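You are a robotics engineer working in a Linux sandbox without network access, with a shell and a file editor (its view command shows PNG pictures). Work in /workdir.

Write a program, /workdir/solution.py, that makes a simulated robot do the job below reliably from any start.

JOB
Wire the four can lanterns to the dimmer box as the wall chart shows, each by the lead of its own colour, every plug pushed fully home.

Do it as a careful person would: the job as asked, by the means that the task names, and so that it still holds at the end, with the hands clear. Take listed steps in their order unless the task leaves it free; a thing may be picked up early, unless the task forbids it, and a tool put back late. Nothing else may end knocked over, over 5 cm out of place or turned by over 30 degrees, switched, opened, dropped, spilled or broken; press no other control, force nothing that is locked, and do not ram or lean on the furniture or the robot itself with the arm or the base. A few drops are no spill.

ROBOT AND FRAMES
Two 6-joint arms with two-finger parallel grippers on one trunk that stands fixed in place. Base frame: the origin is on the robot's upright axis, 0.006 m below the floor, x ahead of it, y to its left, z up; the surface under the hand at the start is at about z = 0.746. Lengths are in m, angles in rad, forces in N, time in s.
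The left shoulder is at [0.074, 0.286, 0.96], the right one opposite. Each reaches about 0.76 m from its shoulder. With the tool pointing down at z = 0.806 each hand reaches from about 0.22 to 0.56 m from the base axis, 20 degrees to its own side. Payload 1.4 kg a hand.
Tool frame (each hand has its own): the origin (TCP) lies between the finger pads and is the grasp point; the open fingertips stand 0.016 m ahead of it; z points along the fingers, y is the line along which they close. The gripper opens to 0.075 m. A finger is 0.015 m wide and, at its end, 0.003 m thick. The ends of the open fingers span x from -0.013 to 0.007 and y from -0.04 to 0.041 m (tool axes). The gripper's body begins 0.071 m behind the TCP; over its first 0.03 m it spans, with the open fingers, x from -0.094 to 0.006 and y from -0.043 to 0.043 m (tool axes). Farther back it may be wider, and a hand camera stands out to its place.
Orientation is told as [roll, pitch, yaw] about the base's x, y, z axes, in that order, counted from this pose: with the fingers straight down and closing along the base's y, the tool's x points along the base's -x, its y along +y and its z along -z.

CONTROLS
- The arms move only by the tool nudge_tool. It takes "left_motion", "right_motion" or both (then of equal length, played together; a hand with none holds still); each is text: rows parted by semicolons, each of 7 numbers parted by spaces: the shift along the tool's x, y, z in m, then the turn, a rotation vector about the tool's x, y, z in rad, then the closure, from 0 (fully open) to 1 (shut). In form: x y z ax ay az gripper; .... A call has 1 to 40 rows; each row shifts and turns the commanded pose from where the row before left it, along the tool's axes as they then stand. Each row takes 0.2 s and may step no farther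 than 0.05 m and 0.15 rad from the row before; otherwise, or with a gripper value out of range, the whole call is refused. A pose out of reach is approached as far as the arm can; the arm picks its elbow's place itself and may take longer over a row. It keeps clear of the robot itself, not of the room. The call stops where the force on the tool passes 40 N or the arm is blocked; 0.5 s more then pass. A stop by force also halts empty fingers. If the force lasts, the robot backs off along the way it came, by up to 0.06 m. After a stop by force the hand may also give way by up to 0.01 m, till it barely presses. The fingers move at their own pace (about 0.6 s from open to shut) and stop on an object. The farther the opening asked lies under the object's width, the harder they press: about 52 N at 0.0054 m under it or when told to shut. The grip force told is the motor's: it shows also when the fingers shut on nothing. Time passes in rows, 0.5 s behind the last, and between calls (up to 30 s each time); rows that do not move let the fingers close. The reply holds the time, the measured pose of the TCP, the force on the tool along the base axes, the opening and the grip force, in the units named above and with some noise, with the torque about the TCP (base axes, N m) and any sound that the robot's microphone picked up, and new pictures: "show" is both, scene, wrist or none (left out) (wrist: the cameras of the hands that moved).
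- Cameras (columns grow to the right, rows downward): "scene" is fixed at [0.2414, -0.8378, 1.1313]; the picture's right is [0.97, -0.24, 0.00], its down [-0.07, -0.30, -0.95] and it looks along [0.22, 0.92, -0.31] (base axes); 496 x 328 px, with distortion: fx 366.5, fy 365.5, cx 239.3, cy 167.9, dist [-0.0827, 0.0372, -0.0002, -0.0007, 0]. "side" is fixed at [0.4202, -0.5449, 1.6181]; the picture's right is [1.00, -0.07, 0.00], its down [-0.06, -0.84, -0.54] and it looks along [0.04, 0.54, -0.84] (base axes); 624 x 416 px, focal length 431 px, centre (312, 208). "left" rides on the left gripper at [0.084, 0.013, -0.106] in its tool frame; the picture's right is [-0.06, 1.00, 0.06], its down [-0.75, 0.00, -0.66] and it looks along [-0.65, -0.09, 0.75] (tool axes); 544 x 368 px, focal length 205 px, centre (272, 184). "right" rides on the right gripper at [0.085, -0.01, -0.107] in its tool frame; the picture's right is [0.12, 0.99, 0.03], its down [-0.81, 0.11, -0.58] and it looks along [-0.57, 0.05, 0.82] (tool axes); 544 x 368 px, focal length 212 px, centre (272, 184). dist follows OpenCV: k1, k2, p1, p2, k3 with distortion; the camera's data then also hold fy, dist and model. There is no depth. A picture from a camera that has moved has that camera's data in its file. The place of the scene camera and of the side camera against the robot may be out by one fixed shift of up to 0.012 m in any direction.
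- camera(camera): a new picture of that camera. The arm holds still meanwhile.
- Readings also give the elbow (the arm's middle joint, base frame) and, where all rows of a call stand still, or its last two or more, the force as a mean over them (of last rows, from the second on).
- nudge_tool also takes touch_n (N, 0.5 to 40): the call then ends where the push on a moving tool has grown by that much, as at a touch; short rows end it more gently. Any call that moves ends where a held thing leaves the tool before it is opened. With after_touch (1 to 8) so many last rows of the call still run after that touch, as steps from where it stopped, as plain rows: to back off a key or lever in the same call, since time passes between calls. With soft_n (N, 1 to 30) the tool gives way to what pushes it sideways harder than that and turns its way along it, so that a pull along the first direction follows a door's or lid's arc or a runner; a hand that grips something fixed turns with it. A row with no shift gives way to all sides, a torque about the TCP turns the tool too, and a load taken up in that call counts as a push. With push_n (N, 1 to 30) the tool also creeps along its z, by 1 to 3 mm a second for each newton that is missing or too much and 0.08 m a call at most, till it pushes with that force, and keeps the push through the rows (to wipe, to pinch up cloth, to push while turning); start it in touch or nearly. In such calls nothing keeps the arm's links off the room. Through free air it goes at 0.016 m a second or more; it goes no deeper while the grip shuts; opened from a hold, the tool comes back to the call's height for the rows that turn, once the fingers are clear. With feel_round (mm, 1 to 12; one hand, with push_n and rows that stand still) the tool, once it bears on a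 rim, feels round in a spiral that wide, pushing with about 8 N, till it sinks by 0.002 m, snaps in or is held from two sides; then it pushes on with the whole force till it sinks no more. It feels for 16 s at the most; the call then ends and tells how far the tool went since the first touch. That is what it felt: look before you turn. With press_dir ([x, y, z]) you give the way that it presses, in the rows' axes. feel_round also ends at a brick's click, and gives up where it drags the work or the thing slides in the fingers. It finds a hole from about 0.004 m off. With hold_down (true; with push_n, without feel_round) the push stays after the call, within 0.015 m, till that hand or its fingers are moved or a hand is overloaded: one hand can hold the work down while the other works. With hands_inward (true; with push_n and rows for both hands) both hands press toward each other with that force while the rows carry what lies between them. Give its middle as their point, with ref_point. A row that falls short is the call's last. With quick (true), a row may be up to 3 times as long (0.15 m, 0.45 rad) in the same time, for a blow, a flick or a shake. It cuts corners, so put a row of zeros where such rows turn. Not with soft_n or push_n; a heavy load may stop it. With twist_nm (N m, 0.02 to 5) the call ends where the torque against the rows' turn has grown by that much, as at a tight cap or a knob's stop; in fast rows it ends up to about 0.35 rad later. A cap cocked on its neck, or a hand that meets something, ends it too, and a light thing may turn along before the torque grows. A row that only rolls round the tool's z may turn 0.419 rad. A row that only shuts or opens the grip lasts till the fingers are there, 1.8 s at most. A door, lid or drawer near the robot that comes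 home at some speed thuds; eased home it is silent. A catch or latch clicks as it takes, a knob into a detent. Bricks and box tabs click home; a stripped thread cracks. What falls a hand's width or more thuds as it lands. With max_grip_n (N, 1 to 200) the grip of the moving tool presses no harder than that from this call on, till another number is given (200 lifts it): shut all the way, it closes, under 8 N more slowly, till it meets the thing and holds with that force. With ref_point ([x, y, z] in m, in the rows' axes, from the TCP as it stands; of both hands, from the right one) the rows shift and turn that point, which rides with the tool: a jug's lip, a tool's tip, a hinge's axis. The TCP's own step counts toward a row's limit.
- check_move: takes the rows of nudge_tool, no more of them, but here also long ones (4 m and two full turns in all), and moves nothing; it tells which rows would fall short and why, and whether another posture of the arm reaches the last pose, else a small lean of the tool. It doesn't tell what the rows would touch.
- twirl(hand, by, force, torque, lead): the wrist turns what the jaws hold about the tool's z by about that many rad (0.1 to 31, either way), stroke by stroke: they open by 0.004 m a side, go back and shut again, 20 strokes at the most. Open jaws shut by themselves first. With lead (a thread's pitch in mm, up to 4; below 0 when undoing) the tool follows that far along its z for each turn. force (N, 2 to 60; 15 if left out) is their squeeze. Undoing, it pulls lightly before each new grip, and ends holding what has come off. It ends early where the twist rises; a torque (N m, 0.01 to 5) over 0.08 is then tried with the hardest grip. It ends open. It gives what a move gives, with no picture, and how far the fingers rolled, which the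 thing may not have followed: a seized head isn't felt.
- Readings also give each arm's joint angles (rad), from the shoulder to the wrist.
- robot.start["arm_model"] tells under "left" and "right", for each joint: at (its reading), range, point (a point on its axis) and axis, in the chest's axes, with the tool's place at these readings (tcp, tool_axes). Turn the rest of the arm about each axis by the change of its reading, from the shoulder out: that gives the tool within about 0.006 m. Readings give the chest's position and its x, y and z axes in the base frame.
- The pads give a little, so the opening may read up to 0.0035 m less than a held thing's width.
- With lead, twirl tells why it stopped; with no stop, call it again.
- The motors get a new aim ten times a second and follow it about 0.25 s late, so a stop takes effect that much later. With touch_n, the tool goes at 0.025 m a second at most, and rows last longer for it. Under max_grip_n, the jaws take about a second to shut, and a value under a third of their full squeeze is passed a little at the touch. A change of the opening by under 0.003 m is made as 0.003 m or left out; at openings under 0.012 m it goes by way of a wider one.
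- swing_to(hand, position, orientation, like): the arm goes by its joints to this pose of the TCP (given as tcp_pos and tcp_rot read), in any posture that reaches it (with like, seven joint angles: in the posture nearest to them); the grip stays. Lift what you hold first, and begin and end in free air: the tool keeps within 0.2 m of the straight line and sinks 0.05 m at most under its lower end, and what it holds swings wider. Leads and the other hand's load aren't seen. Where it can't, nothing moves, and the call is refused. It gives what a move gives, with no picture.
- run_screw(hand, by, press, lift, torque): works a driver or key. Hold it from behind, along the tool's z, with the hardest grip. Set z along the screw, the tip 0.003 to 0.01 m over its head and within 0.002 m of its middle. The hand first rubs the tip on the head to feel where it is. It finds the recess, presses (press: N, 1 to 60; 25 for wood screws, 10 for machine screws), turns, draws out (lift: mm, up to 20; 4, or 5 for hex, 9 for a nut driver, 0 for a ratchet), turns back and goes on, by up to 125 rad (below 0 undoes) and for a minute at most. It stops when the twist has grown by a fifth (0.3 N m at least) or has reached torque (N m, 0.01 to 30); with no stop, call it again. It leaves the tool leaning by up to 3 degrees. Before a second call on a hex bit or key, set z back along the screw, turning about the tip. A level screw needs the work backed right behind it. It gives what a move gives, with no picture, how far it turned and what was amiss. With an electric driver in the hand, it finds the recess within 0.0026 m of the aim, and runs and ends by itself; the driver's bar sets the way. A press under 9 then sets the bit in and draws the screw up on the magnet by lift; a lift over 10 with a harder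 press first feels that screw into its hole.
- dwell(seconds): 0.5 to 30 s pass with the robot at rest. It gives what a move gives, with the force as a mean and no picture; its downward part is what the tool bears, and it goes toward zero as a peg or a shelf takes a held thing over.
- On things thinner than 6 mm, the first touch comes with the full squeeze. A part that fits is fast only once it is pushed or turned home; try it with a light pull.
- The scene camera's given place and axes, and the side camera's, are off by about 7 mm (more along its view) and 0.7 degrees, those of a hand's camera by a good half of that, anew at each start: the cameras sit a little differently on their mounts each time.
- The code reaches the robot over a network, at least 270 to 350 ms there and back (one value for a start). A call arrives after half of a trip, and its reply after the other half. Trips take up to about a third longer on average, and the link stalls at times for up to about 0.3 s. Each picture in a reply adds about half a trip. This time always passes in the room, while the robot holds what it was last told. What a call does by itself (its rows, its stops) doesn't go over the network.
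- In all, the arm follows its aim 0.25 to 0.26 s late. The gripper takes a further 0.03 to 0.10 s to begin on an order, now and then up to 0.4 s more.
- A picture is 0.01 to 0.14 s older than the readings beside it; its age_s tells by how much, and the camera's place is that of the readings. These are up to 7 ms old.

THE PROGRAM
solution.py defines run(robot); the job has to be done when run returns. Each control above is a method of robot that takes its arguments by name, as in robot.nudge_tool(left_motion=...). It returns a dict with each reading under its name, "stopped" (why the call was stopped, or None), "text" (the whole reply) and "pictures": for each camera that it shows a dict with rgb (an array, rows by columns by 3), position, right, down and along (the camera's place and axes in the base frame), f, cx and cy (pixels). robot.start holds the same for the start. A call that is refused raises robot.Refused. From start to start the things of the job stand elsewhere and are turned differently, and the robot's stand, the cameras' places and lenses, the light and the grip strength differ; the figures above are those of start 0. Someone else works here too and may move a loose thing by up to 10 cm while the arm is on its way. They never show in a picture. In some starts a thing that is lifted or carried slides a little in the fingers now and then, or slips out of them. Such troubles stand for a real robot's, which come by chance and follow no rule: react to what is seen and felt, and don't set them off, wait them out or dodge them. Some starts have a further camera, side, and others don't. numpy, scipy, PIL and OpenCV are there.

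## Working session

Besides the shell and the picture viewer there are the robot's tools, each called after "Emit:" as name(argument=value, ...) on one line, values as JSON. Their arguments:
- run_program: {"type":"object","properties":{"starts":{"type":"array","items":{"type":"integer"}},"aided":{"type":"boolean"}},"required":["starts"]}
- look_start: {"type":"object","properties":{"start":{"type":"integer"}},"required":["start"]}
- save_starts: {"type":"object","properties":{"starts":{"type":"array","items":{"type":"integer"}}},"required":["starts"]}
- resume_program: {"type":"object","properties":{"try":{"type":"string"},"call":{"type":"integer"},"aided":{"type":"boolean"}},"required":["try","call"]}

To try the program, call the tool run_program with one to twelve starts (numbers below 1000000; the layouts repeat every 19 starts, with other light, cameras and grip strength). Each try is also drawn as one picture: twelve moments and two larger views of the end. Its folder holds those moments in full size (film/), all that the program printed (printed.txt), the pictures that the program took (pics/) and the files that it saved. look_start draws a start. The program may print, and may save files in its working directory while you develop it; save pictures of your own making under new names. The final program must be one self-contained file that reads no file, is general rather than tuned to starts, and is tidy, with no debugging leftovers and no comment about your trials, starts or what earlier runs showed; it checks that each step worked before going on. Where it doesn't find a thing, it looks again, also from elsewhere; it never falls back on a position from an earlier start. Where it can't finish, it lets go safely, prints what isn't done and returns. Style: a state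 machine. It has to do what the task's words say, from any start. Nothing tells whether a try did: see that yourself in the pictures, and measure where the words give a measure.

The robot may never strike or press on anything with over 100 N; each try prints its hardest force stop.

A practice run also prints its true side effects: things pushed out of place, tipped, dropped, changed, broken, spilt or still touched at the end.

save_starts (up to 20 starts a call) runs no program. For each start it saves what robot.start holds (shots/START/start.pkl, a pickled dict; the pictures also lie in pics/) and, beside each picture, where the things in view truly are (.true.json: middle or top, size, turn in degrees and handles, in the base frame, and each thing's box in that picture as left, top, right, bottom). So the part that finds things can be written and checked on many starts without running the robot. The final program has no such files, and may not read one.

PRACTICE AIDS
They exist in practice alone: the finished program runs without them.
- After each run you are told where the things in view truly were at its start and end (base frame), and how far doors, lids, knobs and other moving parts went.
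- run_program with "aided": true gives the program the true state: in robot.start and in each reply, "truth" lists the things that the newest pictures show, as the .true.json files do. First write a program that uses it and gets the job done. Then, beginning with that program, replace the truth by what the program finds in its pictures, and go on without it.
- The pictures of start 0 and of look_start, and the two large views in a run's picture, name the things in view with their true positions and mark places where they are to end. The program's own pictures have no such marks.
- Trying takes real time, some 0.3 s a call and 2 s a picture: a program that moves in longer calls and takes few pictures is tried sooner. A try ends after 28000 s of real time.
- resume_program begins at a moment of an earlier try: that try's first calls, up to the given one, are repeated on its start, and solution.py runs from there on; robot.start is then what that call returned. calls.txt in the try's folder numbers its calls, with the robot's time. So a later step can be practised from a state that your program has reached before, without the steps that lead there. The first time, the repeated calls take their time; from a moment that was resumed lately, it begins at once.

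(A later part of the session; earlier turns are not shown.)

```bash
cd /workdir; cat src/p6_planner*
```

```text
# ---------------------------------------------------------------- free ways for the arms


class Router:
    """Finds ways for the arms that touch nothing."""

    def __init__(self, scene):
        self.scene = scene

    def slack(self, hand, q):
        return slack_of(q - self.scene.offsets[hand])

    def room(self, hand, q, opening, things, load=None, floor=-1.0):
        """How far the arm and its load keep from the things, a floor, the trunk and the other arm's rest."""
        room = 2 * (self.slack(hand, q) - 0.035)
        reached = room > 0
        if reached.any():
            q = q[reached]
            *hulls, forearm = arm_hulls(hand, q, opening, self.scene.mounts[hand])
            tool, read = forward(hand, q), forward(hand, q - self.scene.offsets[hand])
            points = np.concatenate(hulls + ([] if load is None else [apply(tool, load)]), 1)
            x, y, z = np.moveaxis(apply(read @ np.linalg.inv(tool), points), -1, 0)
            stand = corner_distance(x - 0.165, z - np.where(abs(y) < 0.19, 0.9, 1.0))
            gaps = [2 * stand, SIDE[hand] * y + 0.29, points[..., 2] - self.scene.table - floor]
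            points = np.concatenate([points, forearm], 1)
            low, high = points.min((0, 1)) - 0.14, points.max((0, 1)) + 0.14
            gaps += [one.distance(points) for one in things if ((low < one.place) & (one.place < high))[:2].all()]
            room[reached] = np.min([room[reached], *(gap.min(1) for gap in gaps)], 0)
        return room

    def ways_out(self, hand, q, room, wanted):
        """Joint angles in free air that a short, straight move reaches."""
        pose = forward(hand, q)
        backs = [0 * X] + [far * way for far in (0.04, 0.1, 0.17) for way in (unit(np.cross(Z, pose[:3, 1])), -X)]
        shifts = [back + up * Z for back in backs for up in (0, 0.025, 0.06, 0.11, 0.16, 0.22)]
        ends = inverse(hand, shift(shifts + [-0.04 * Z, 0.04 * X, 0.04 * X + 0.06 * Z]) @ pose)
        least = min(room(q[None], floor=-0.02)[0] - 0.001, wanted - 0.008)
        return [end for end in ends[room(ends) > wanted] if room(between(q, end, 0.01), floor=-0.02).min() > least]

    def route(self, hand, start, goal, opening, things, load=None, floor=0.025, tether=None):
        """Waypoints to the goal: out of the start, across, and in. A load stays low and near its tether."""
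        def room(q, floor=floor):
            return self.room(hand, q, opening, things, load, floor)

        def cost(waypoints):
            path = np.array([start, *waypoints, goal])
            places = place_of(forward(hand, path))
            strain = 0 if tether is None else (length(places - tether) - 0.4).clip(0).sum()
            return (length(np.diff(path, axis=0) * LEVERS).sum() + 20 * strain
                    + (load is not None) * 3 * places[:, 2].max())

        places = np.array(list(itertools.product((0.32, 0.42), np.arange(-0.3, 0.31, 0.15), (0.08, 0.24))))
        headings = np.arctan2(places[:, 1] - 0.3 * SIDE[hand], places[:, 0])
        vias, rooms = inverse(hand, tool_pose(places + self.scene.table * Z, headings, 0.7)), {}
        for wanted in (0.016, 0.008, 0.002):
            outs, ins = (self.ways_out(hand, q, room, wanted) for q in (start, goal))
            routes = [*itertools.product(outs, ins), *itertools.product(outs[::3], vias[room(vias) > wanted], ins[::3])]
            for waypoints in sorted(routes, key=cost):
                for a, b in itertools.pairwise(waypoints):
                    leg = a.tobytes() + b.tobytes()
                    if leg not in rooms:
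                        rooms[leg] = room(between(a, b, 0.015)).min()
                    if rooms[leg] < wanted - 0.002:
                        break
                else:
                    return [*waypoints, goal]
        raise Setback(f"there is no free way for the {hand} arm")


# ---------------------------------------------------------------- planning

PLUG_LEANS = np.array([0.78, 0.7, 0.86])  # leans at which the gripper clears the cans and its camera the table
# How the fingers may come down on a thing: their opening, and how far they are swivelled and tilted against it.
SQUARE = [(0.032, 0, 0), (0.021, 0, 0), (0.021, 0, 0.3), (0.021, 0, -0.3)]
ASKEW = [(0.034, swivel, 0) for swivel in (0.25, -0.25, 0.42, -0.42)]
ROLLS = np.array([0, 0.25, -0.25, 0.5, -0.5, 0.75, -0.75])
APPROACH = ((-0.03, 0.048), (-0.016, 0.02), (-0.005, 0.007))  # the pin's tip ahead of and above the socket's mouth
TWIST = 0.15
HOVER = 0.055  # how high the hand stays over what it takes or lays
RELEASE = 0.022  # the opening at which it lets a plug go
LIFT = 0.035  # how high it lifts a lantern
CAN_APPROACH, BOX_APPROACH = shift(-0.075 * Z), shift((-0.025, 0, 0.02))
FINGERTIPS = 0.015 * Z
LEAD_SPAN = 0.355  # how far a lead reaches between its bends behind the two plugs


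@dataclass
class Errand:
    """Taking a thing with a grip, the tool's pose in the thing's axes, and bringing it to a goal or a socket."""
    hand: str
    thing: Thing
    grip: np.ndarray
    opening: float
    cost: float
    goal: np.ndarray = None
    socket: Socket = None
    roll: float = 0.0
    skew: np.ndarray = None  # how the shutting fingers turn the thing


def cheapest(errands):
    return min((one for one in errands if one and np.isfinite(one.cost)), key=lambda one: one.cost, default=None)


def dearer(errand, by, **changes):
    return errand and replace(errand, cost=errand.cost + by, **changes)


def crowding(room, wanted):
    """A cost that grows as the room shrinks below what is wanted."""
    return np.clip(1 - room / wanted, 0, None) ** 2


def raised(heights, poses):
    return shift(np.outer(heights, Z))[:, None] @ poses


def plug_grip(lean, heading=0.0):
    return tool_pose(-0.003 * X, heading, lean) @ shift(-0.012 * Z)


def plug_before(mouth, scale, ahead, above=0.0, roll=0.0):
    """The pose of a plug whose tip is so far ahead of and above a socket's mouth."""
    lift, advance = np.multiply.outer(above, Z), np.multiply.outer(ahead - Plug.TIP * scale, X)
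    return shift(lift) @ mouth @ turn("x", roll) @ shift(advance)


class Lane:
    """The room that the arms need at a place. Each hand has its ways of working there: joint angles, and a cost."""

    def __init__(self, place, mounts, ways):
        hulls = [arm_hulls(hand, np.nan_to_num(q), RELEASE, mounts[hand]) for hand, (q, _) in ways.items()]
        costs = np.concatenate([cost for _, cost in ways.values()])
        points = np.concatenate([np.concatenate(some, 2) for some in hulls]).reshape(len(costs), -1, 3)
        self.points, self.costs = np.float32(points[np.isfinite(costs)]), costs[np.isfinite(costs)]
        self.place, self.hindrances = place, {}

    def blockage(self, things):
        """The least cost of working there among these things."""
        costs = self.costs
        for thing in things:
            key = thing.pose.tobytes()
            if key not in self.hindrances:
                room = thing.distance(self.points).min(1) if length(thing.place - self.place) < 0.3 else 1.0
                self.hindrances[key] = np.where(room > 0.006, 2 * crowding(room, 0.02), 4.5 - 10 * room)
            costs = costs + self.hindrances[key]
        return costs.min(initial=8)


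class Planner(Router):
    """Chooses what to do next."""

    ANY_GRIPS = plug_grip(np.array([0.5, 0.2, 0.78, -0.1, -0.35])[:, None], np.array([0, np.pi])).reshape(-1, 4, 4)

    def __init__(self, scene):
        super().__init__(scene)
        self.failures, self.regrips, self.lanes, self.spans, self.havens = Counter(), Counter(), {}, {}, []
        self.balks = Counter()  # how often a lead's last plug has been taken for its socket as its lantern stands
        self.used = None  # two corners of the part of the table that was in use at first

    def next_errand(self):
        feet = np.vstack([apply(one.pose, one.footprint()) for one in self.scene.obstacles()])
        self.used = self.used or (feet.min(0), feet.max(0))
        self.havens = self.scene.havens() if self.failures["box"] < 3 else []
        return (self.rearranging() or cheapest(map(self.shoving, self.havens))
                or cheapest(map(self.pressing, self.scene.shallow)) or self.forwarding())

    def delay(self, end):
        """How well a loose end can wait: short leads come first, those that are begun, and ends before the box."""
        scene = self.scene
        before_box = crowding(length(end.place - apply(scene.box.pose, -0.1 * X)), 0.25)
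        return 2 * scene.span(end.colour) - 0.6 * (len(scene.sockets_for(end)) == 1) - 1.5 * before_box

    def forwarding(self):
        """The cheapest errand that brings a loose end to its socket, or to where it can be taken for that."""
        scene, best = self.scene, None
        for way, ends, extra in ((self.plugging, scene.plugs, 0), (self.staging, scene.plugs, 1.0),
                                 (self.dragging, scene.loose_ends(), 1.8)):
            for end in sorted(ends, key=self.delay):
                if not best or best.cost > self.delay(end) + 1.3 * extra:
                    best = cheapest([best, dearer(way(end), self.delay(end) + extra)])
        return best

    # -- plugs

    def lead_room(self, colour, poses, opening):
        """How far the other leads keep from where the fingers close."""
        x, y, _ = np.moveaxis(abs(apply(np.linalg.inv(poses), self.scene.other_leads(colour))), -1, 0)
        return corner_distance(x - 0.013, y - opening / 2).min(-1)

    def grasps(self, thing, grips, angles):
        """The ways in which a hand can take a plug or a lead from the table with one of these grips."""
        found = []
        for hand, (opening, swivel, tilt) in itertools.product(HANDS, angles):
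            skew = turn("z", swivel) @ turn("x", tilt)
            free = self.lead_room(thing.colour, thing.pose @ turn("z", swivel), opening)
            if free < -0.002:
                continue
            q = inverse(hand, raised((0, 0.025, HOVER), thing.pose @ skew @ grips))
            room = self.room(hand, q, opening, self.scene.obstacles(thing)).min(0)
            cost = (crowding(room, 0.008) + 0.4 * crowding(self.slack(hand, q).min(0), 0.2) + crowding(free, 0.008)
                    + 0.1 * (opening < 0.03) + 2.5 * swivel ** 2 + abs(tilt) + self.failures[thing.whereabouts, hand])
            found += [Errand(hand, thing, grips[i], opening, cost[i] + 0.03 * i, skew=skew)
                      for i in np.flatnonzero(room > 0.002)]
        return sorted(found, key=lambda errand: errand.cost)

    def entering(self, mouth, hand, grip):
        """For each roll, the joint angles with which this grip brings a plug home, and how awkward they are."""
        stops = [(*stop, 0) for stop in APPROACH] + [(-0.002, 0.03, 0), (Plug.PIN, 0, TWIST), (Plug.PIN, 0, -TWIST)]
        q = inverse(hand, np.array([plug_before(mouth, self.scene.scale, ahead, above, ROLLS + twist) @ grip
                                    for ahead, above, twist in stops]))
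        pushing = q[-2:] + yielding(hand, q[-2:], 16 * (mouth[:3, 0] - Z), apply(np.linalg.inv(grip), Plug.TIP * X))
        cost = 0.5 * crowding(self.slack(hand, q).min(0), 0.4) + 0.6 * ROLLS ** 2
        return q, np.where(self.slack(hand, pushing).min(0) > 0.03, cost, np.inf)

    def entry(self, socket, hand, grip, plug=None):
        """The cost of bringing a plug home with this grip, and the best roll for it."""
        q, cost = self.entering(self.scene.socket_pose(socket), hand, grip)
        room = self.room(hand, q, RELEASE, self.scene.obstacles(socket, plug), floor=0).min(0)
        cost = np.where(room > 0.003, cost + crowding(room, 0.012), np.inf)
        return cost.min() + self.failures[socket, hand], ROLLS[cost.argmin()]

    def drawback(self, plug, socket):
        """The cost of using this plug for this socket: passing its other end, or laying its lead over loose plugs."""
        scene, lead = self.scene, self.scene.lead_from(plug)
        onward = place_of(scene.socket_pose(socket.mate) - scene.socket_pose(socket))
        crossed = len(scene.sockets_for(plug)) == 2 and (lead[-1] - lead[0]) @ onward < 0
        home = scene.plug_in(socket)
        curve = np.vstack([home.place, scene.drape(plug, home.pose)])
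        gaps = [length((curve - one.place)[:, :2]).min() for one in scene.plugs if one.colour != plug.colour]
        return 3.5 * crossed + 3.5 * crowding(np.array(gaps), 0.07).sum()

    def looping(self, end, poses):
        """The cost of a last plug that points away from its socket's side: turning it there would loop its lead."""
        socket, *others = self.scene.sockets_for(end)
        mouth, first = (self.scene.socket_pose(one) for one in (socket, socket.mate))
        side = 0 if others else np.sign(place_of(mouth - first)[1])
        return 2 * (side * (heading_of(poses) - heading_of(mouth)) < -0.5)

    def plugging(self, plug):
        """The errand that takes this plug straight to one of its sockets."""
        grasps = self.grasps(plug, plug_grip(PLUG_LEANS), SQUARE + ASKEW)
        grasps, errands = {(one.hand, one.grip.tobytes()): one for one in grasps[::-1]}.values(), []
        for socket in self.scene.sockets_for(plug):
            extra = self.drawback(plug, socket) + length(plug.place - place_of(self.scene.socket_pose(socket)))
            for errand in grasps:
                cost, roll = self.entry(socket, errand.hand, errand.grip, plug)
                errands.append(dearer(errand, cost + extra, socket=socket, roll=roll))
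        return dearer(cheapest(errands), self.looping(plug, plug.pose))

    def pressing(self, socket):
        """The errand that takes a plug that sits short of home, to push it on."""
        errands = []
        for hand, grip in itertools.product(HANDS, plug_grip(PLUG_LEANS)):
            cost, roll = self.entry(socket, hand, grip)
            plug = self.scene.plug_in(socket)
            plug.pose = plug.known @ turn("x", roll) @ shift(-self.scene.shallow[socket] * X)
            errands.append(Errand(hand, plug, grip, RELEASE, cost, socket=socket, roll=roll))
        return cheapest(one for one in errands if self.regrips[socket, one.hand] < 3)

    def table_places(self):
        height = self.scene.table + Plug.REST
        return np.array(list(itertools.product(np.arange(0.24, 0.52, 0.02), np.arange(-0.44, 0.45, 0.02), [height])))

    def prospects(self, end):
        """For each hand, the least cost of bringing a loose end home once it is in that hand."""
        return [min(min(self.entry(socket, hand, grip, end)[0] for grip in plug_grip(PLUG_LEANS))
                    + self.drawback(end, socket) for socket in self.scene.sockets_for(end)) for hand in HANDS]

    def onward(self, end, poses, prospects):
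        """The cost of taking a plug to one of its sockets if it lay at about one of these poses."""
        best = np.inf
        for hand, prospect in zip(HANDS, prospects):
            q = inverse(hand, poses @ plug_grip(PLUG_LEANS[0]))
            room = self.room(hand, q, 0.032, self.scene.obstacles(end))
            cost = prospect + crowding(room, 0.04) + 0.7 * crowding(self.slack(hand, q), 0.6)
            best = np.minimum(best, np.where(room > 0.006, cost, np.inf))
        return best + self.looping(end, poses) + 1.5 * crowding(self.lead_room(end.colour, poses, 0.032), 0.025)

    def berths(self, plug):
        """Poses on the table in which the springy lead would let this plug lie, and their costs."""
        lead, places = self.scene.lead_from(plug), self.table_places()
        root, behind = (lead[:int(far / LEAD_STEP)][-1] for far in (0.13, 0.19))
        chord, tangent = ((way[..., :2] @ (1, 1j)) for way in (places - root, root - behind + 0.001 * plug.pose[:3, 0]))
        bend = np.angle(chord / tangent)
        goals = level(places, np.angle(chord) + 0.4 * bend)
        strain = (8 * (length(plug.place - root) - abs(chord)).clip(0) + 0.3 * bend ** 2
                  + 10 * (length(places - lead[-1]) - self.reach(plug.colour)).clip(0))
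        far = length(places - plug.place)
        onward = self.onward(plug, goals @ turn("z", -0.3 * bend), self.prospects(plug))
        return goals, far + crowding(far, 0.04) + strain + onward

    def reach(self, colour):
        """How far a plug can be taken from the other end of its lead."""
        return 0.6 if sum(plug.colour == colour for plug in self.scene.plugs) == 2 else 0.39 * self.scene.scale

    def carrying(self, grasps, goals, costs):
        """The cheapest errand that takes a thing by one of these grasps to one of these goals."""
        order, best = np.argsort(costs)[:np.isfinite(costs).sum()], None
        for first, errand in itertools.product(range(0, min(len(order), 300), 50), grasps):
            some = order[first:first + 50]
            if not best or best.cost > errand.cost + costs[some[0]]:
                q = inverse(errand.hand, raised((0, HOVER), goals[some] @ errand.grip))
                free = some[self.room(errand.hand, q, 0.032, self.scene.obstacles(errand.thing)).min(0) > 0.012]
                best = cheapest([best, *(dearer(errand, costs[i], goal=goals[i], socket=None) for i in free[:1])])
        return best

    def staging(self, plug):
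        """The errand that lays a plug where a hand can take it for one of its sockets."""
        grasps = self.grasps(plug, self.ANY_GRIPS, SQUARE + ASKEW[2:])
        return self.carrying(grasps, *self.berths(plug)) if grasps else None

    def dragging(self, end):
        """The errand that takes a lead near a loose end and draws that end, tail first, into the open."""
        scene, places, prospects, best = self.scene, self.table_places(), self.prospects(end), None
        handy = isinstance(end, Plug) and any(one.cost < 0.9 for one in self.grasps(end, self.ANY_GRIPS, SQUARE))
        if np.isinf(prospects).all() or handy and self.staging(end):
            return None
        pull = places - end.place
        goals = level(places, np.arctan2(-pull[:, 1], -pull[:, 0]))
        for piece, along in scene.pieces(end):
            if best and best.cost < 6 * along:
                break
            grasps = [dearer(one, 2 * lean_of(one.grip) ** 2)
                      for one in self.grasps(piece, self.ANY_GRIPS, SQUARE[:2]) if one.cost < 1.2]
            if grasps:
                trail = along + Plug.TAIL
                costs = (6 * along + 10 * (piece.place[2] - scene.table) + 3 * abs(length(pull) - trail - 0.08)
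                         + 0.5 * self.onward(end, goals @ shift(trail * X), prospects).clip(0, 4)
                         + 0.3 * wrap(heading_of(goals) - piece.heading) ** 2
                         + 20 * (length(places - scene.lead_from(end)[-1]) + trail - self.reach(end.colour)).clip(0))
                costs[length(pull) <= trail + 0.04] = np.inf
                best = cheapest([best, self.carrying(grasps, goals, costs)])
        return best

    # -- the box and the lanterns

    def shoving(self, haven):
        """The errand that pushes the box back with the tips of the open fingers."""
        box, errands = self.scene.box, []
        for hand, lean in itertools.product(HANDS, (0.88, 0.8)):
            grip = tool_pose(np.array([-0.048, 0, 0.062]) * box.scale, 0.0, lean) @ shift(-FINGERTIPS)
            q = inverse(hand, np.array([box.pose @ BOX_APPROACH, haven.pose @ shift((0.01, 0, 0.035))]) @ grip)
            room = self.room(hand, q, WIDEST, self.scene.obstacles(box), floor=0).min()
            cost = crowding(room, 0.012) + crowding(self.slack(hand, q).min(), 0.5) - lean if room > 0.002 else np.inf
            errands.append(Errand(hand, box, grip, WIDEST, cost, haven.pose))
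        return cheapest(errands)

    def lane_before(self, mouth):
        if mouth.tobytes() not in self.lanes:
            scene, ways = self.scene, {}
            plugs = [scene.plug_in(one) for one in SOCKETS if one.on_box and (scene.socket_pose(one) != mouth).any()]
            for hand in HANDS:
                q, cost = self.entering(mouth, hand, plug_grip(PLUG_LEANS[0]))
                q = q[[0, -2, -1]].swapaxes(0, 1)
                room = np.minimum(self.room(hand, q, RELEASE, []) - 0.02, self.room(hand, q, RELEASE, plugs) - 0.004)
                ways[hand] = q, np.where(room.min(1) > 0, cost, np.inf)
            self.lanes[mouth.tobytes()] = Lane(place_of(mouth), scene.mounts, ways)
        return self.lanes[mouth.tobytes()]

    def lane_over(self, plug):
        if plug not in self.lanes:
            ways = {}
            for hand in HANDS:
                q = inverse(hand, raised((0, HOVER), plug.pose @ self.ANY_GRIPS)).swapaxes(0, 1)
                ways[hand] = q, np.where(self.room(hand, q, RELEASE, [self.scene.box]).min(1) > 0.002, 0, np.inf)
            self.lanes[plug] = Lane(plug.place, self.scene.mounts, ways)
        return self.lanes[plug]

    def trouble(self, scene):
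        """How badly things stand: sockets or plugs that no hand gets at, leads short or pinned, the box hemmed in."""
        things, leads = {*scene.standing, *self.havens}, scene.other_leads(None)
        blocked = sum(self.lane_before(scene.socket_pose(socket))
                      .blockage(one for one in things if one.colour != scene.holder(socket).colour)
                      for socket in scene.pending if socket.on_box or socket.colour in scene.lanterns)
        penned = sum(0.5 * self.lane_over(plug).blockage(scene.lanterns.values()) / len(scene.sockets_for(plug)) ** 1.5
                     for plug in scene.plugs)
        short = sum(60 * max(0, scene.span(colour) - self.spans[colour]) for colour in scene.lanterns)
        pinning = sum(one.distance(leads).min() < -0.005 for one in scene.lanterns.values())
        behind = sum(haven.distance(apply(one.pose, one.footprint())).min() < 0.003
                     for haven in self.havens for one in scene.lanterns.values())
        return blocked + penned + short + 3 * pinning + 4 * behind

    def longest_span(self, colour):
        """How far a lead may have to reach: less than now if its last plug will not go home."""
        scene = self.scene
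        done = not any(socket.colour == colour for socket in scene.undone)
        if self.balks[colour] > 1 and not done:
            return scene.span(colour) - 0.04
        return max(LEAD_SPAN * scene.scale, done * scene.span(colour))

    def stands(self, lantern):
        """Free poses for a lantern within the part of the table that is in use, and their costs, cheapest first."""
        scene = self.scene
        steps = np.array([0, 0.015, 0.03, 0.045, 0.07, 0.1, 0.13, 0.16, 0.19, 0.22, 0.26, 0.3])
        moves = np.array(list(itertools.product(*[np.union1d(steps, -steps)] * 2, np.arange(-4, 5) * 0.42)))
        far, turned = length(moves[:, :2]), abs(moves[:, 2])
        poses = level(lantern.place * (1, 1, 0) + moves * (1, 1, 0) + scene.table * Z, lantern.heading + moves[:, 2])
        feet = apply(poses, lantern.footprint())
        free = ((feet > self.used[0] - (0, 0.02, 1)) & (feet < self.used[1] + (0.005, 0.02, 1))).all((1, 2))
        way_out = apply(poses, np.outer((-0.07, -0.1, -0.1, -0.1), X)) - np.outer((0, 0, 0.04, 0.08), X)
        for other in scene.obstacles(lantern) + self.havens:
            free &= other.distance(feet).min(1) > 0.018
            free &= isinstance(other, Plug) or other.distance(way_out).min(1) > 0.005
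        leads = scene.other_leads(None)
        lying = leads[(leads[:, 2] < scene.table + 0.015) | (lantern.distance(leads) > 0.06)]
        free &= abs(apply(np.linalg.inv(poses), lying)[..., :2]).max(2).min(1) > Lantern.BASE[0] * scene.scale + 0.011
        costs = 0.8 + 4 * far + 0.3 * turned + 0.4 * ((far > 0.046) | (turned > 0.45)) + self.failures[lantern.colour]
        return sorted(zip(costs[free], poses[free]), key=lambda one: one[0])

    def lifting(self, lantern, goal):
        """The errand that takes a lantern round its can, just under the rim, and sets it on a goal."""
        grips = tool_pose((Lantern.HEIGHT * lantern.scale - 0.025) * Z, np.radians(np.arange(-180, 180, 15))[:, None],
                          np.array([0.8, 0.55, 1.0, 1.15])).reshape(-1, 4, 4)
        poses = np.array([pose for end in (lantern.pose, goal)
                          for pose in (end @ grips @ CAN_APPROACH, *raised((0, LIFT), end @ grips))])
        errands = []
        for hand in HANDS:
            q = inverse(hand, poses)
            room = self.room(hand, q, WIDEST, self.scene.obstacles(lantern)).min(0)
            slack = self.slack(hand, np.vstack([q, q + yielding(hand, q, Lantern.WEIGHT * Z)])).min(0)
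            cost = np.where((room > 0.008) & (slack > 0.05), crowding(room, 0.03) + crowding(slack, 0.6), np.inf)
            cost += 0.3 * abs(lean_of(grips) - 0.8)
            errands.append(Errand(hand, lantern, grips[cost.argmin()], WIDEST, 0.4 * cost.min(), goal))
        return cheapest(errands)

    def rearranging(self):
        """The errand that sets a lantern aside, if that takes more trouble away than it makes."""
        scene, best = self.scene, None
        self.lanes, self.spans = {}, {colour: self.longest_span(colour) for colour in scene.lanterns}
        least = self.trouble(scene)
        for colour, lantern in scene.lanterns.items():
            rest = self.trouble(scene.with_lantern(colour, None))
            for cost, pose in self.stands(lantern) if rest + 0.8 < least else ():
                if rest + cost > least:
                    break
                cost += self.trouble(scene.with_lantern(colour, pose))
                errand = dearer(self.lifting(lantern, pose), cost) if cost < least else None
                if errand and errand.cost < least:
                    best, least = errand, errand.cost
        return best
```

```bash
cd /workdir; cat src/p5_arm*; cat src/p3_things*
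```

```text
# ---------------------------------------------------------------- the arms

STIFFNESS = np.array([80, 80, 80, 13, 10, 10.0])  # N m a rad
SAG = np.array([0, 2, 3.6, 1.8, 0, 0]) / 1000  # by how much each joint sinks under its aim
FRICTION = np.array([5.5, 1, 1, 9, 11.3, 10.5]) / 1000  # by how much each joint trails its aim
REACH_FRICTION = np.array([0, 58, 50, 83, 0, 0]) / 1000  # and how much more for each m that it holds the hand out
LEVERS = np.array([0.5, 0.4, 0.4, 0.25, 0.25, 0.25])  # about how far the hand moves for a rad of each joint
WIDEST = 0.075


def between(start, goal, stride):
    """Evenly spaced joint angles from after the start up to the goal."""
    return np.linspace(start, goal, 2 + int(length((goal - start) * LEVERS) / stride))[1:]


def yielding(hand, q, force, point=(0, 0, 0)):
    """By how much the aim must lie beyond the joints for a point in the tool's axes to press with a force."""
    slopes = jacobian(hand, q, apply(forward(hand, q), point))[..., :3]
    return np.einsum("...jk,...k->...j", slopes, force) / STIFFNESS


class Arm:
    """Drives one arm by its true joint angles, allowing for its soft joints and their friction."""

    def __init__(self, robot, hand, scene):
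        self.robot, self.hand, self.scene = robot, hand, scene
        self.closure, self.squeeze, self.weight, self.snapped = 0.0, 200, 0.0, False
        self.take(robot.start)
        self.command = self.readings

    def take(self, reply):
        pose = shift(reply[f"{self.hand}_tcp_pos"])
        pose[:3, :3] = Rotation.from_euler("xyz", reply[f"{self.hand}_tcp_rot"]).as_matrix()
        self.readings = inverse(self.hand, pose @ FINGERS_DOWN)
        if np.isnan(self.readings).any():
            self.readings = np.delete(reply[f"{self.hand}_joint angles"], 2)
        self.opening = reply[f"{self.hand}_width"]
        self.force = np.array(reply[f"{self.hand}_wrist_force"])
        self.snapped |= "snap" in str(reply.get("heard"))

    @property
    def q(self):
        return self.readings + self.scene.offsets[self.hand]

    @property
    def aim(self):
        return self.command + self.scene.offsets[self.hand]

    @property
    def tool(self):
        return forward(self.hand, self.q)

    def reset_aim(self):
        """Gives the arm an absolute aim, so that the rows after it start from a known pose."""
        pose = forward(self.hand, self.readings)
        angles = Rotation.from_matrix((pose @ FINGERS_DOWN)[:3, :3]).as_euler("xyz")
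        try:
            reply = self.robot.swing_to(hand=self.hand, position=place_of(pose).tolist(), orientation=angles.tolist())
        except self.robot.Refused:
            return
        self.command = self.readings
        self.take(reply)

    def drive(self, aims):
        """Leads the aim through these joint angles, a row for each, and lets the arm come to rest."""
        path = [self.command]
        for command in np.clip(aims - self.scene.offsets[self.hand], JOINT_LOW + 0.004, JOINT_HIGH - 0.004):
            step = np.linalg.inv(forward(self.hand, path[-1])) @ forward(self.hand, command)
            rows = 1 + int(max(length(place_of(step)) / 0.046, length(rotation_of(step)) / 0.14))
            path.extend(np.linspace(path[-1], command, rows + 1)[1:])
        poses = forward(self.hand, np.array(path + path[-1:]))
        rows = [" ".join(f"{value:.6f}" for value in (*place_of(step), *rotation_of(step), self.closure))
                for step in np.linalg.inv(poses[:-1]) @ poses[1:]]
        self.command = path[-1]
        for first in range(0, len(rows), 40):
            motion = {f"{self.hand}_motion": ";".join(rows[first:first + 40])}
            reply = self.robot.nudge_tool(**motion, show="none", max_grip_n=self.squeeze)
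            self.take(reply)
            if reply["stopped"] or "out of reach" in reply["text"]:
                self.command = self.readings
                raise Setback(f"the {self.hand} arm stopped: {reply['stopped'] or 'it could not go that far'}")

    def ease_into(self, aims):
        self.drive([*between(self.aim, aims[0], 0.012), *aims[1:]])

    def load(self, q):
        """By how much the aim must lie beyond the joints to hold up the arm and what it carries."""
        return yielding(self.hand, q, self.weight * Z) - SAG

    def friction(self, q):
        tool, pivots, _ = chain(self.hand, q)
        reach = length((apply(tool, (-0.044, 0, -0.12)) - pivots)[:, :2])
        return FRICTION + REACH_FRICTION * reach + 0.15 * abs(yielding(self.hand, q, self.weight * Z))

    def bear(self, weight):
        """Takes up this weight where the hand is, and lets off any other push."""
        self.weight = weight
        self.ease_into([self.q + self.load(self.q)])

    def follow(self, waypoints, stride, lag=None):
        """Moves through the waypoints, slowing at the end. It gives up where the hand is held back by over the lag."""
        path = np.vstack([self.q] + [between(a, b, stride) for a, b in itertools.pairwise([self.q, *waypoints])])
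        if length((path[-1] - path[-2]) * LEVERS) > 0.008:
            path = np.vstack([path[:-1], path[-1] + np.outer((0.3, 0), path[-2] - path[-1])])
        aims, ways = [], ((self.aim - self.q - self.load(self.q)) / self.friction(self.q)).clip(-1, 1)
        for before, q in itertools.pairwise(path):
            ways = np.where(abs(q - before) > 0.002 / len(path), np.sign(q - before), ways)
            aims.append(q + self.load(q) + ways * self.friction(q))
        for rows in np.array_split(np.arange(len(aims)), 1 + len(aims) // 5 if lag else 1):
            self.drive(np.array(aims)[rows])
            if lag and length(place_of(self.tool - forward(self.hand, path[rows[-1] + 1]))) > lag:
                raise Setback(f"something holds the {self.hand} hand back")

    def solve(self, pose):
        q = inverse(self.hand, pose)
        if slack_of(q - self.scene.offsets[self.hand]).min() < -0.08:
            raise Setback(f"the {self.hand} arm does not reach that far")
        return q

    def move(self, *poses, stride=0.015):
        self.follow(self.solve(np.array(poses)), stride)

    def press(self, poses, point, forces):
        """Goes through the poses, a row for each, while a point in the tool's axes presses with these forces."""
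        q = self.solve(poses)
        ways = (np.diff(q, axis=0, prepend=q[:1]) * len(q) / 0.02).clip(-1, 1)
        self.ease_into(q - SAG + yielding(self.hand, q, forces, point) + 0.75 * ways * self.friction(q[0]))

    def set_fingers(self, opening, squeeze=200):
        self.closure, self.squeeze = 1 - opening / WIDEST, squeeze
        self.drive([self.aim])
# ---------------------------------------------------------------- the things on the table

ANYWHERE, NEARBY, UNMOVED = (0.02, 0.2), (0.004, 0.04), (0.0007, 0.007)  # how far a thing may be shifted and turned
MARK_NOISE, EDGE_NOISE = 0.3, 0.6  # in pixels


@dataclass
class Sighting:
    """Points of a thing, each seen to lie on the line through a pixel across a normal."""
    view: View
    thing: object
    points: np.ndarray
    pixels: np.ndarray
    normals: np.ndarray
    noise: float
    missed: int = 0  # how many more should have been seen

    @classmethod
    def of_points(cls, view, thing, points, pixels, noise, missed=0):
        return cls(view, thing, np.reshape(points, (-1, 3)).repeat(2, 0), np.reshape(pixels, (-1, 2)).repeat(2, 0),
                   np.tile(np.eye(2), (len(points), 1)), noise, 2 * missed)

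    def errors(self):
        seen = self.view.project(apply(self.thing.frame, self.points))
        return np.nan_to_num(((self.pixels - seen) * self.normals).sum(1))


def block_edges(half):
    """Points along the edges of a block, and for each the normals of the two faces that meet there."""
    points, normals = [], []
    for k, i, j in itertools.product(range(3), (-1, 1), (-1, 1)):
        along, first, second = np.roll(np.eye(3), -k, 0) * [[1], [i], [j]]
        for part in (-0.7, -0.25, 0.25, 0.7):
            points.append((along * part + first + second) * half)
            normals.append((first, second))
    return np.array(points), np.array(normals)


class Thing:
    """A rigid thing. Its x is the way that a plug is pushed in, its z is up; sizes are those at scale 1."""

    SOLIDS = ()  # upright prisms: half depth, half width, radius added all round, bottom, top
    REST = 0.0  # the height of its origin over the table
    GIVE = (0.0007, 0.008)  # how far its height and its tilt may differ from lying flat
    WIDTHS = (0, 0)  # between what openings the fingers stop on it
    SQUEEZE = 200  # how hard they may press it

    def __init__(self, colour, pose, scale):
        self.colour, self.pose, self.scale = colour, pose, scale
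        self.known, self.leeway = None, ANYWHERE  # its pose as earlier pictures had it, and how sure that is
        self.rest, self.up = self.REST * scale, Z

    def __str__(self):
        return f"{self.colour} {type(self).__name__.lower()}"

    @property
    def place(self):
        return place_of(self.pose)

    @property
    def heading(self):
        return heading_of(self.pose)

    @property
    def frame(self):
        return self.pose @ np.diag([self.scale] * 3 + [1])

    @property
    def whereabouts(self):
        return self.colour, *np.round(self.place[:2] / 0.04)

    def footprint(self, margin=0.0):
        """Points all round its foot, in its own axes."""
        depth, width = np.multiply(self.SOLIDS[0][:2], self.scale) + margin
        corners = [(depth * i, width * j, 0) for i, j in ((1, 1), (1, -1), (-1, -1), (-1, 1), (1, 1))]
        return np.vstack([np.linspace(a, b, 6, endpoint=False) for a, b in itertools.pairwise(corners)])

    def expect(self, leeway):
        self.known, self.leeway = self.pose, leeway

    def socket(self, number):
        return self.pose @ shift(self.marks(number)[0].middle * self.scale)

    def hulls(self):
        round_about = np.exp(1j * (np.arange(16) + 0.5) * np.pi / 8)
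        return [apply(self.frame, [(np.sign(a.real) * dx + r * a.real, np.sign(a.imag) * dy + r * a.imag, z)
                                   for a in round_about for z in (bottom, top)])
                for dx, dy, r, bottom, top in self.SOLIDS]

    def distance(self, points):
        local = apply(np.linalg.inv(self.frame), points)
        x, y, z = abs(local[..., 0]), abs(local[..., 1]), local[..., 2]
        least = np.inf
        for dx, dy, r, _, top in self.SOLIDS:
            least = np.minimum(least, corner_distance(corner_distance(x - dx, y - dy) - r, z - top))
        return least * self.scale

    def doubt(self, table):
        """The shift and turn to where it would be expected without pictures, and how sure each of them is."""
        known = self.pose if self.known is None else self.known
        (slide, swing), (sink, tilt) = self.leeway, self.GIVE
        return ([*(place_of(known) - self.place)[:2], table + self.rest - self.place[2],
                 *np.cross(self.pose[:3, 2], self.up)[:2], wrap(heading_of(known) - self.heading)],
                [slide, slide, sink, tilt, tilt, swing])

    def agreed(self, sightings):
        """Those of its points that were seen where its model has them."""
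        return [point for s in sightings if s.thing is self for point in s.points[abs(s.errors()) < 1.8]]

    def missing(self, sightings, enough, share):
        """Whether enough of its points were looked for, and less than this share of them was found."""
        sought = sum(len(s.points) + s.missed for s in sightings if s.thing is self)
        return sought >= enough and len(self.agreed(sightings)) < share * sought

    def confirmed(self, sightings):
        return not self.missing(sightings, 10, 0.55)

    def mark_sightings(self, view, marks, reach, hidden):
        points, pixels, missed = [], [], 0
        covered = widen(hidden, 4)
        for mark in marks:
            pixel, likeness = view.find_mark(mark, self.frame, reach, hidden)
            middle, normal = apply(self.frame, mark.middle), self.pose[:3, :3] @ np.cross(mark.across, mark.up)
            if likeness > 0.72:
                points.append(mark.middle)
                pixels.append(pixel)
            elif unit(view.eye - middle) @ normal > max(0.45, 1.6 * length(view.eye - middle)):
                missed += view.inside(view.project(middle), 20) and sample(covered, view.project(middle[None]))[0] == 0
        return [Sighting.of_points(view, self, points, pixels, MARK_NOISE, missed)]

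    def edge_sightings(self, view, points, outward, reach, hidden, dark=False):
        world = apply(self.frame, points)
        start, normals = view.project(world), view.edge_normals(world, outward @ self.pose[:3, :3].T)
        sought = view.inside(start) & (sample(hidden, start) < 0.5)
        if not sought.any():
            return []
        span = np.clip(reach * view.focal / view.depth(world).mean(), 3, 30)
        found, pixels = (view.find_dark_edges(start, normals, span) if dark
                         else view.find_colour_edges(self.colour, start, normals, span))
        sought &= ~found | (sample(hidden, pixels + 2 * normals) < 0.5) & view.inside(pixels)
        found &= sought
        missed = 0 if dark else (sought & ~found).sum()
        return [Sighting(view, self, points[found], pixels[found], normals[found], EDGE_NOISE, missed)]

    def outline(self, view, half, rounding, middle=0):
        """Points on the outline of a block with rounded edges, and the way outward at each."""
        points, normals = block_edges(half - rounding)
        facing = np.einsum("ijk,ik->ij", normals, apply(np.linalg.inv(self.frame), view.eye) - middle - points)
        outward, seen = unit(np.einsum("ij,ijk->ik", abs(facing[:, ::-1]), normals)), facing.prod(1) < 0
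        return (middle + points + outward * rounding)[seen], outward[seen]


def corner_distance(a, b):
    """The signed distance from a corner, given those from its two faces."""
    return np.where((a > 0) & (b > 0), np.sqrt(a * a + b * b), np.maximum(a, b))


class Can(Thing):
    """A lantern as long as it is not known which way it faces."""

    RADIUS, HEIGHT, PAINT = 0.0306, 0.167, (0.0632, 0.1637)
    SOLIDS = ((0.041, 0.041, 0, 0, 0.061), (0, 0, 0.0315, 0.061, HEIGHT))

    def sightings(self, view, reach, hidden):
        x, y, _ = apply(np.linalg.inv(self.frame), view.eye)
        edge = np.arccos(min(0.99, self.RADIUS / np.hypot(x, y)))
        low, high = self.PAINT
        spots = [(side * edge, z, 0) for side in (-1, 1) for z in np.linspace(low + 0.01, high - 0.01, 7)]
        spots += [(a * edge, z, up) for z, up in ((low, -1), (high, 1)) for a in np.linspace(-0.6, 0.6, 5)]
        angle, height, up = np.array(spots).T[..., None]
        radial = np.cos(angle + np.arctan2(y, x)) * X + np.sin(angle + np.arctan2(y, x)) * Y
        return self.edge_sightings(view, radial * self.RADIUS + height * Z, np.where(up, up * Z, radial), reach, hidden)


class Lantern(Can):
    BASE, WEIGHT = np.array([0.041, 0.041, 0.029]), 10.5
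    WIDTHS, SQUEEZE = (0.05, 0.068), 30
    RING = Mark(np.array([-0.041, 0, 0.0385]), -Y, Z, 0.016,
                lambda u, v: 0.5 + 0.5 * (disc(0.0118, u, v) - disc(0.0063, u, v) - disc(0.003, u, v)))

    def marks(self, _):
        return [self.RING]

    def sightings(self, view, reach, hidden):
        points, outward = self.outline(view, self.BASE, 0.002, 0.032 * Z)
        upper, covered = points[:, 2] > 0.015, hidden | widen(view.coloured | view.cover(self.hulls()[1:]), 2)
        return (super().sightings(view, reach, hidden)
                + self.edge_sightings(view, points[upper], outward[upper], reach, covered, dark=True)
                + self.mark_sightings(view, [self.RING], reach, hidden | widen(view.coloured, 1)))


class Box(Thing):
    HEIGHT, PITCH = 0.077, 0.03655
    SOLIDS = ((0.048, 0.082, 0, 0, HEIGHT),)
    GIVE = (0.0015, 0.02)

    def __str__(self):
        return "dimmer box"

    def marks(self, number):
        """An outlet's hole, the digit over it and the digit on the top."""
        y = (2.5 - number) * self.PITCH
        return [Mark(np.array([-0.048, y, 0.0383]), -Y, Z, 0.008, lambda u, v: 1 - disc(0.003, u, v)),
                Mark(np.array([-0.048, y, 0.0614]), -Y, Z, 0.012,
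                     lambda u, v: digit_print(number, u / 0.0196, v / 0.0196)),
                Mark(np.array([-0.0289, y, self.HEIGHT]), -Y, X, 0.0155,
                     lambda u, v: digit_print(number, u / 0.0238, v / 0.0238))]

    def sightings(self, view, reach, hidden):
        marks = [mark for number in STROKES for mark in self.marks(number)]
        return self.mark_sightings(view, marks, reach, hidden | widen(view.coloured, 1))

    def confirmed(self, sightings):
        """Whether each of its digits was seen in its place, and more than once."""
        digits = Counter(y for _, y, z in self.agreed(sightings)[::2] if z > 0.05)
        return sum(count > 1 for count in digits.values()) == len(STROKES)


class Plug(Thing):
    HALF, ROUNDING = np.array([0.0128, 0.0059, 0.0059]), 0.0012
    TIP, TAIL, PIN = 0.0228, 0.0228, 0.009
    SOLIDS = ((TAIL, 0.006, 0, -0.006, 0.006),)
    REST = 0.006
    GIVE = (0.0008, 0.05)
    WIDTHS = (0.008, 0.0175)
    ON_EDGE = 0.014  # from this width on it is held by two edges
    REVERSED = -6  # below this sense it lies the other way round

    @property
    def end(self):
        """Where its lead ends."""
        return apply(self.frame, -self.TAIL * X)

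    def sightings(self, view, reach, hidden):
        return self.edge_sightings(view, *self.outline(view, self.HALF, self.ROUNDING), reach, hidden)

    def sense(self, view, hidden):
        """Above zero if the view shows its colour at its tail and not at its pin, the more so the nearer it is."""
        along = np.array([-0.021, -0.019, -0.017, 0.017, 0.019, 0.021])
        pixels = view.project(apply(self.frame, np.outer(along, X)))
        body = view.cover([apply(self.frame, CORNERS * self.HALF)])
        votes = -np.sign(along) * (sample(view.masks[self.colour], pixels) - 0.4)
        return votes @ sample(~(hidden | widen(body, 1)), pixels) / length(self.place - view.eye) ** 2


class Piece(Thing):
    """A short piece of a lead. Its origin is as high as a plug's, so that the same grips fit."""

    SOLIDS = ((0.01, 0.002, 0, -0.006, 0),)
    REST = Plug.REST
    WIDTHS, SQUEEZE = (0.0006, 0.0048), 15

    def __init__(self, colour, pose, scale, end):
        super().__init__(colour, pose, scale)
        self.end = end
```

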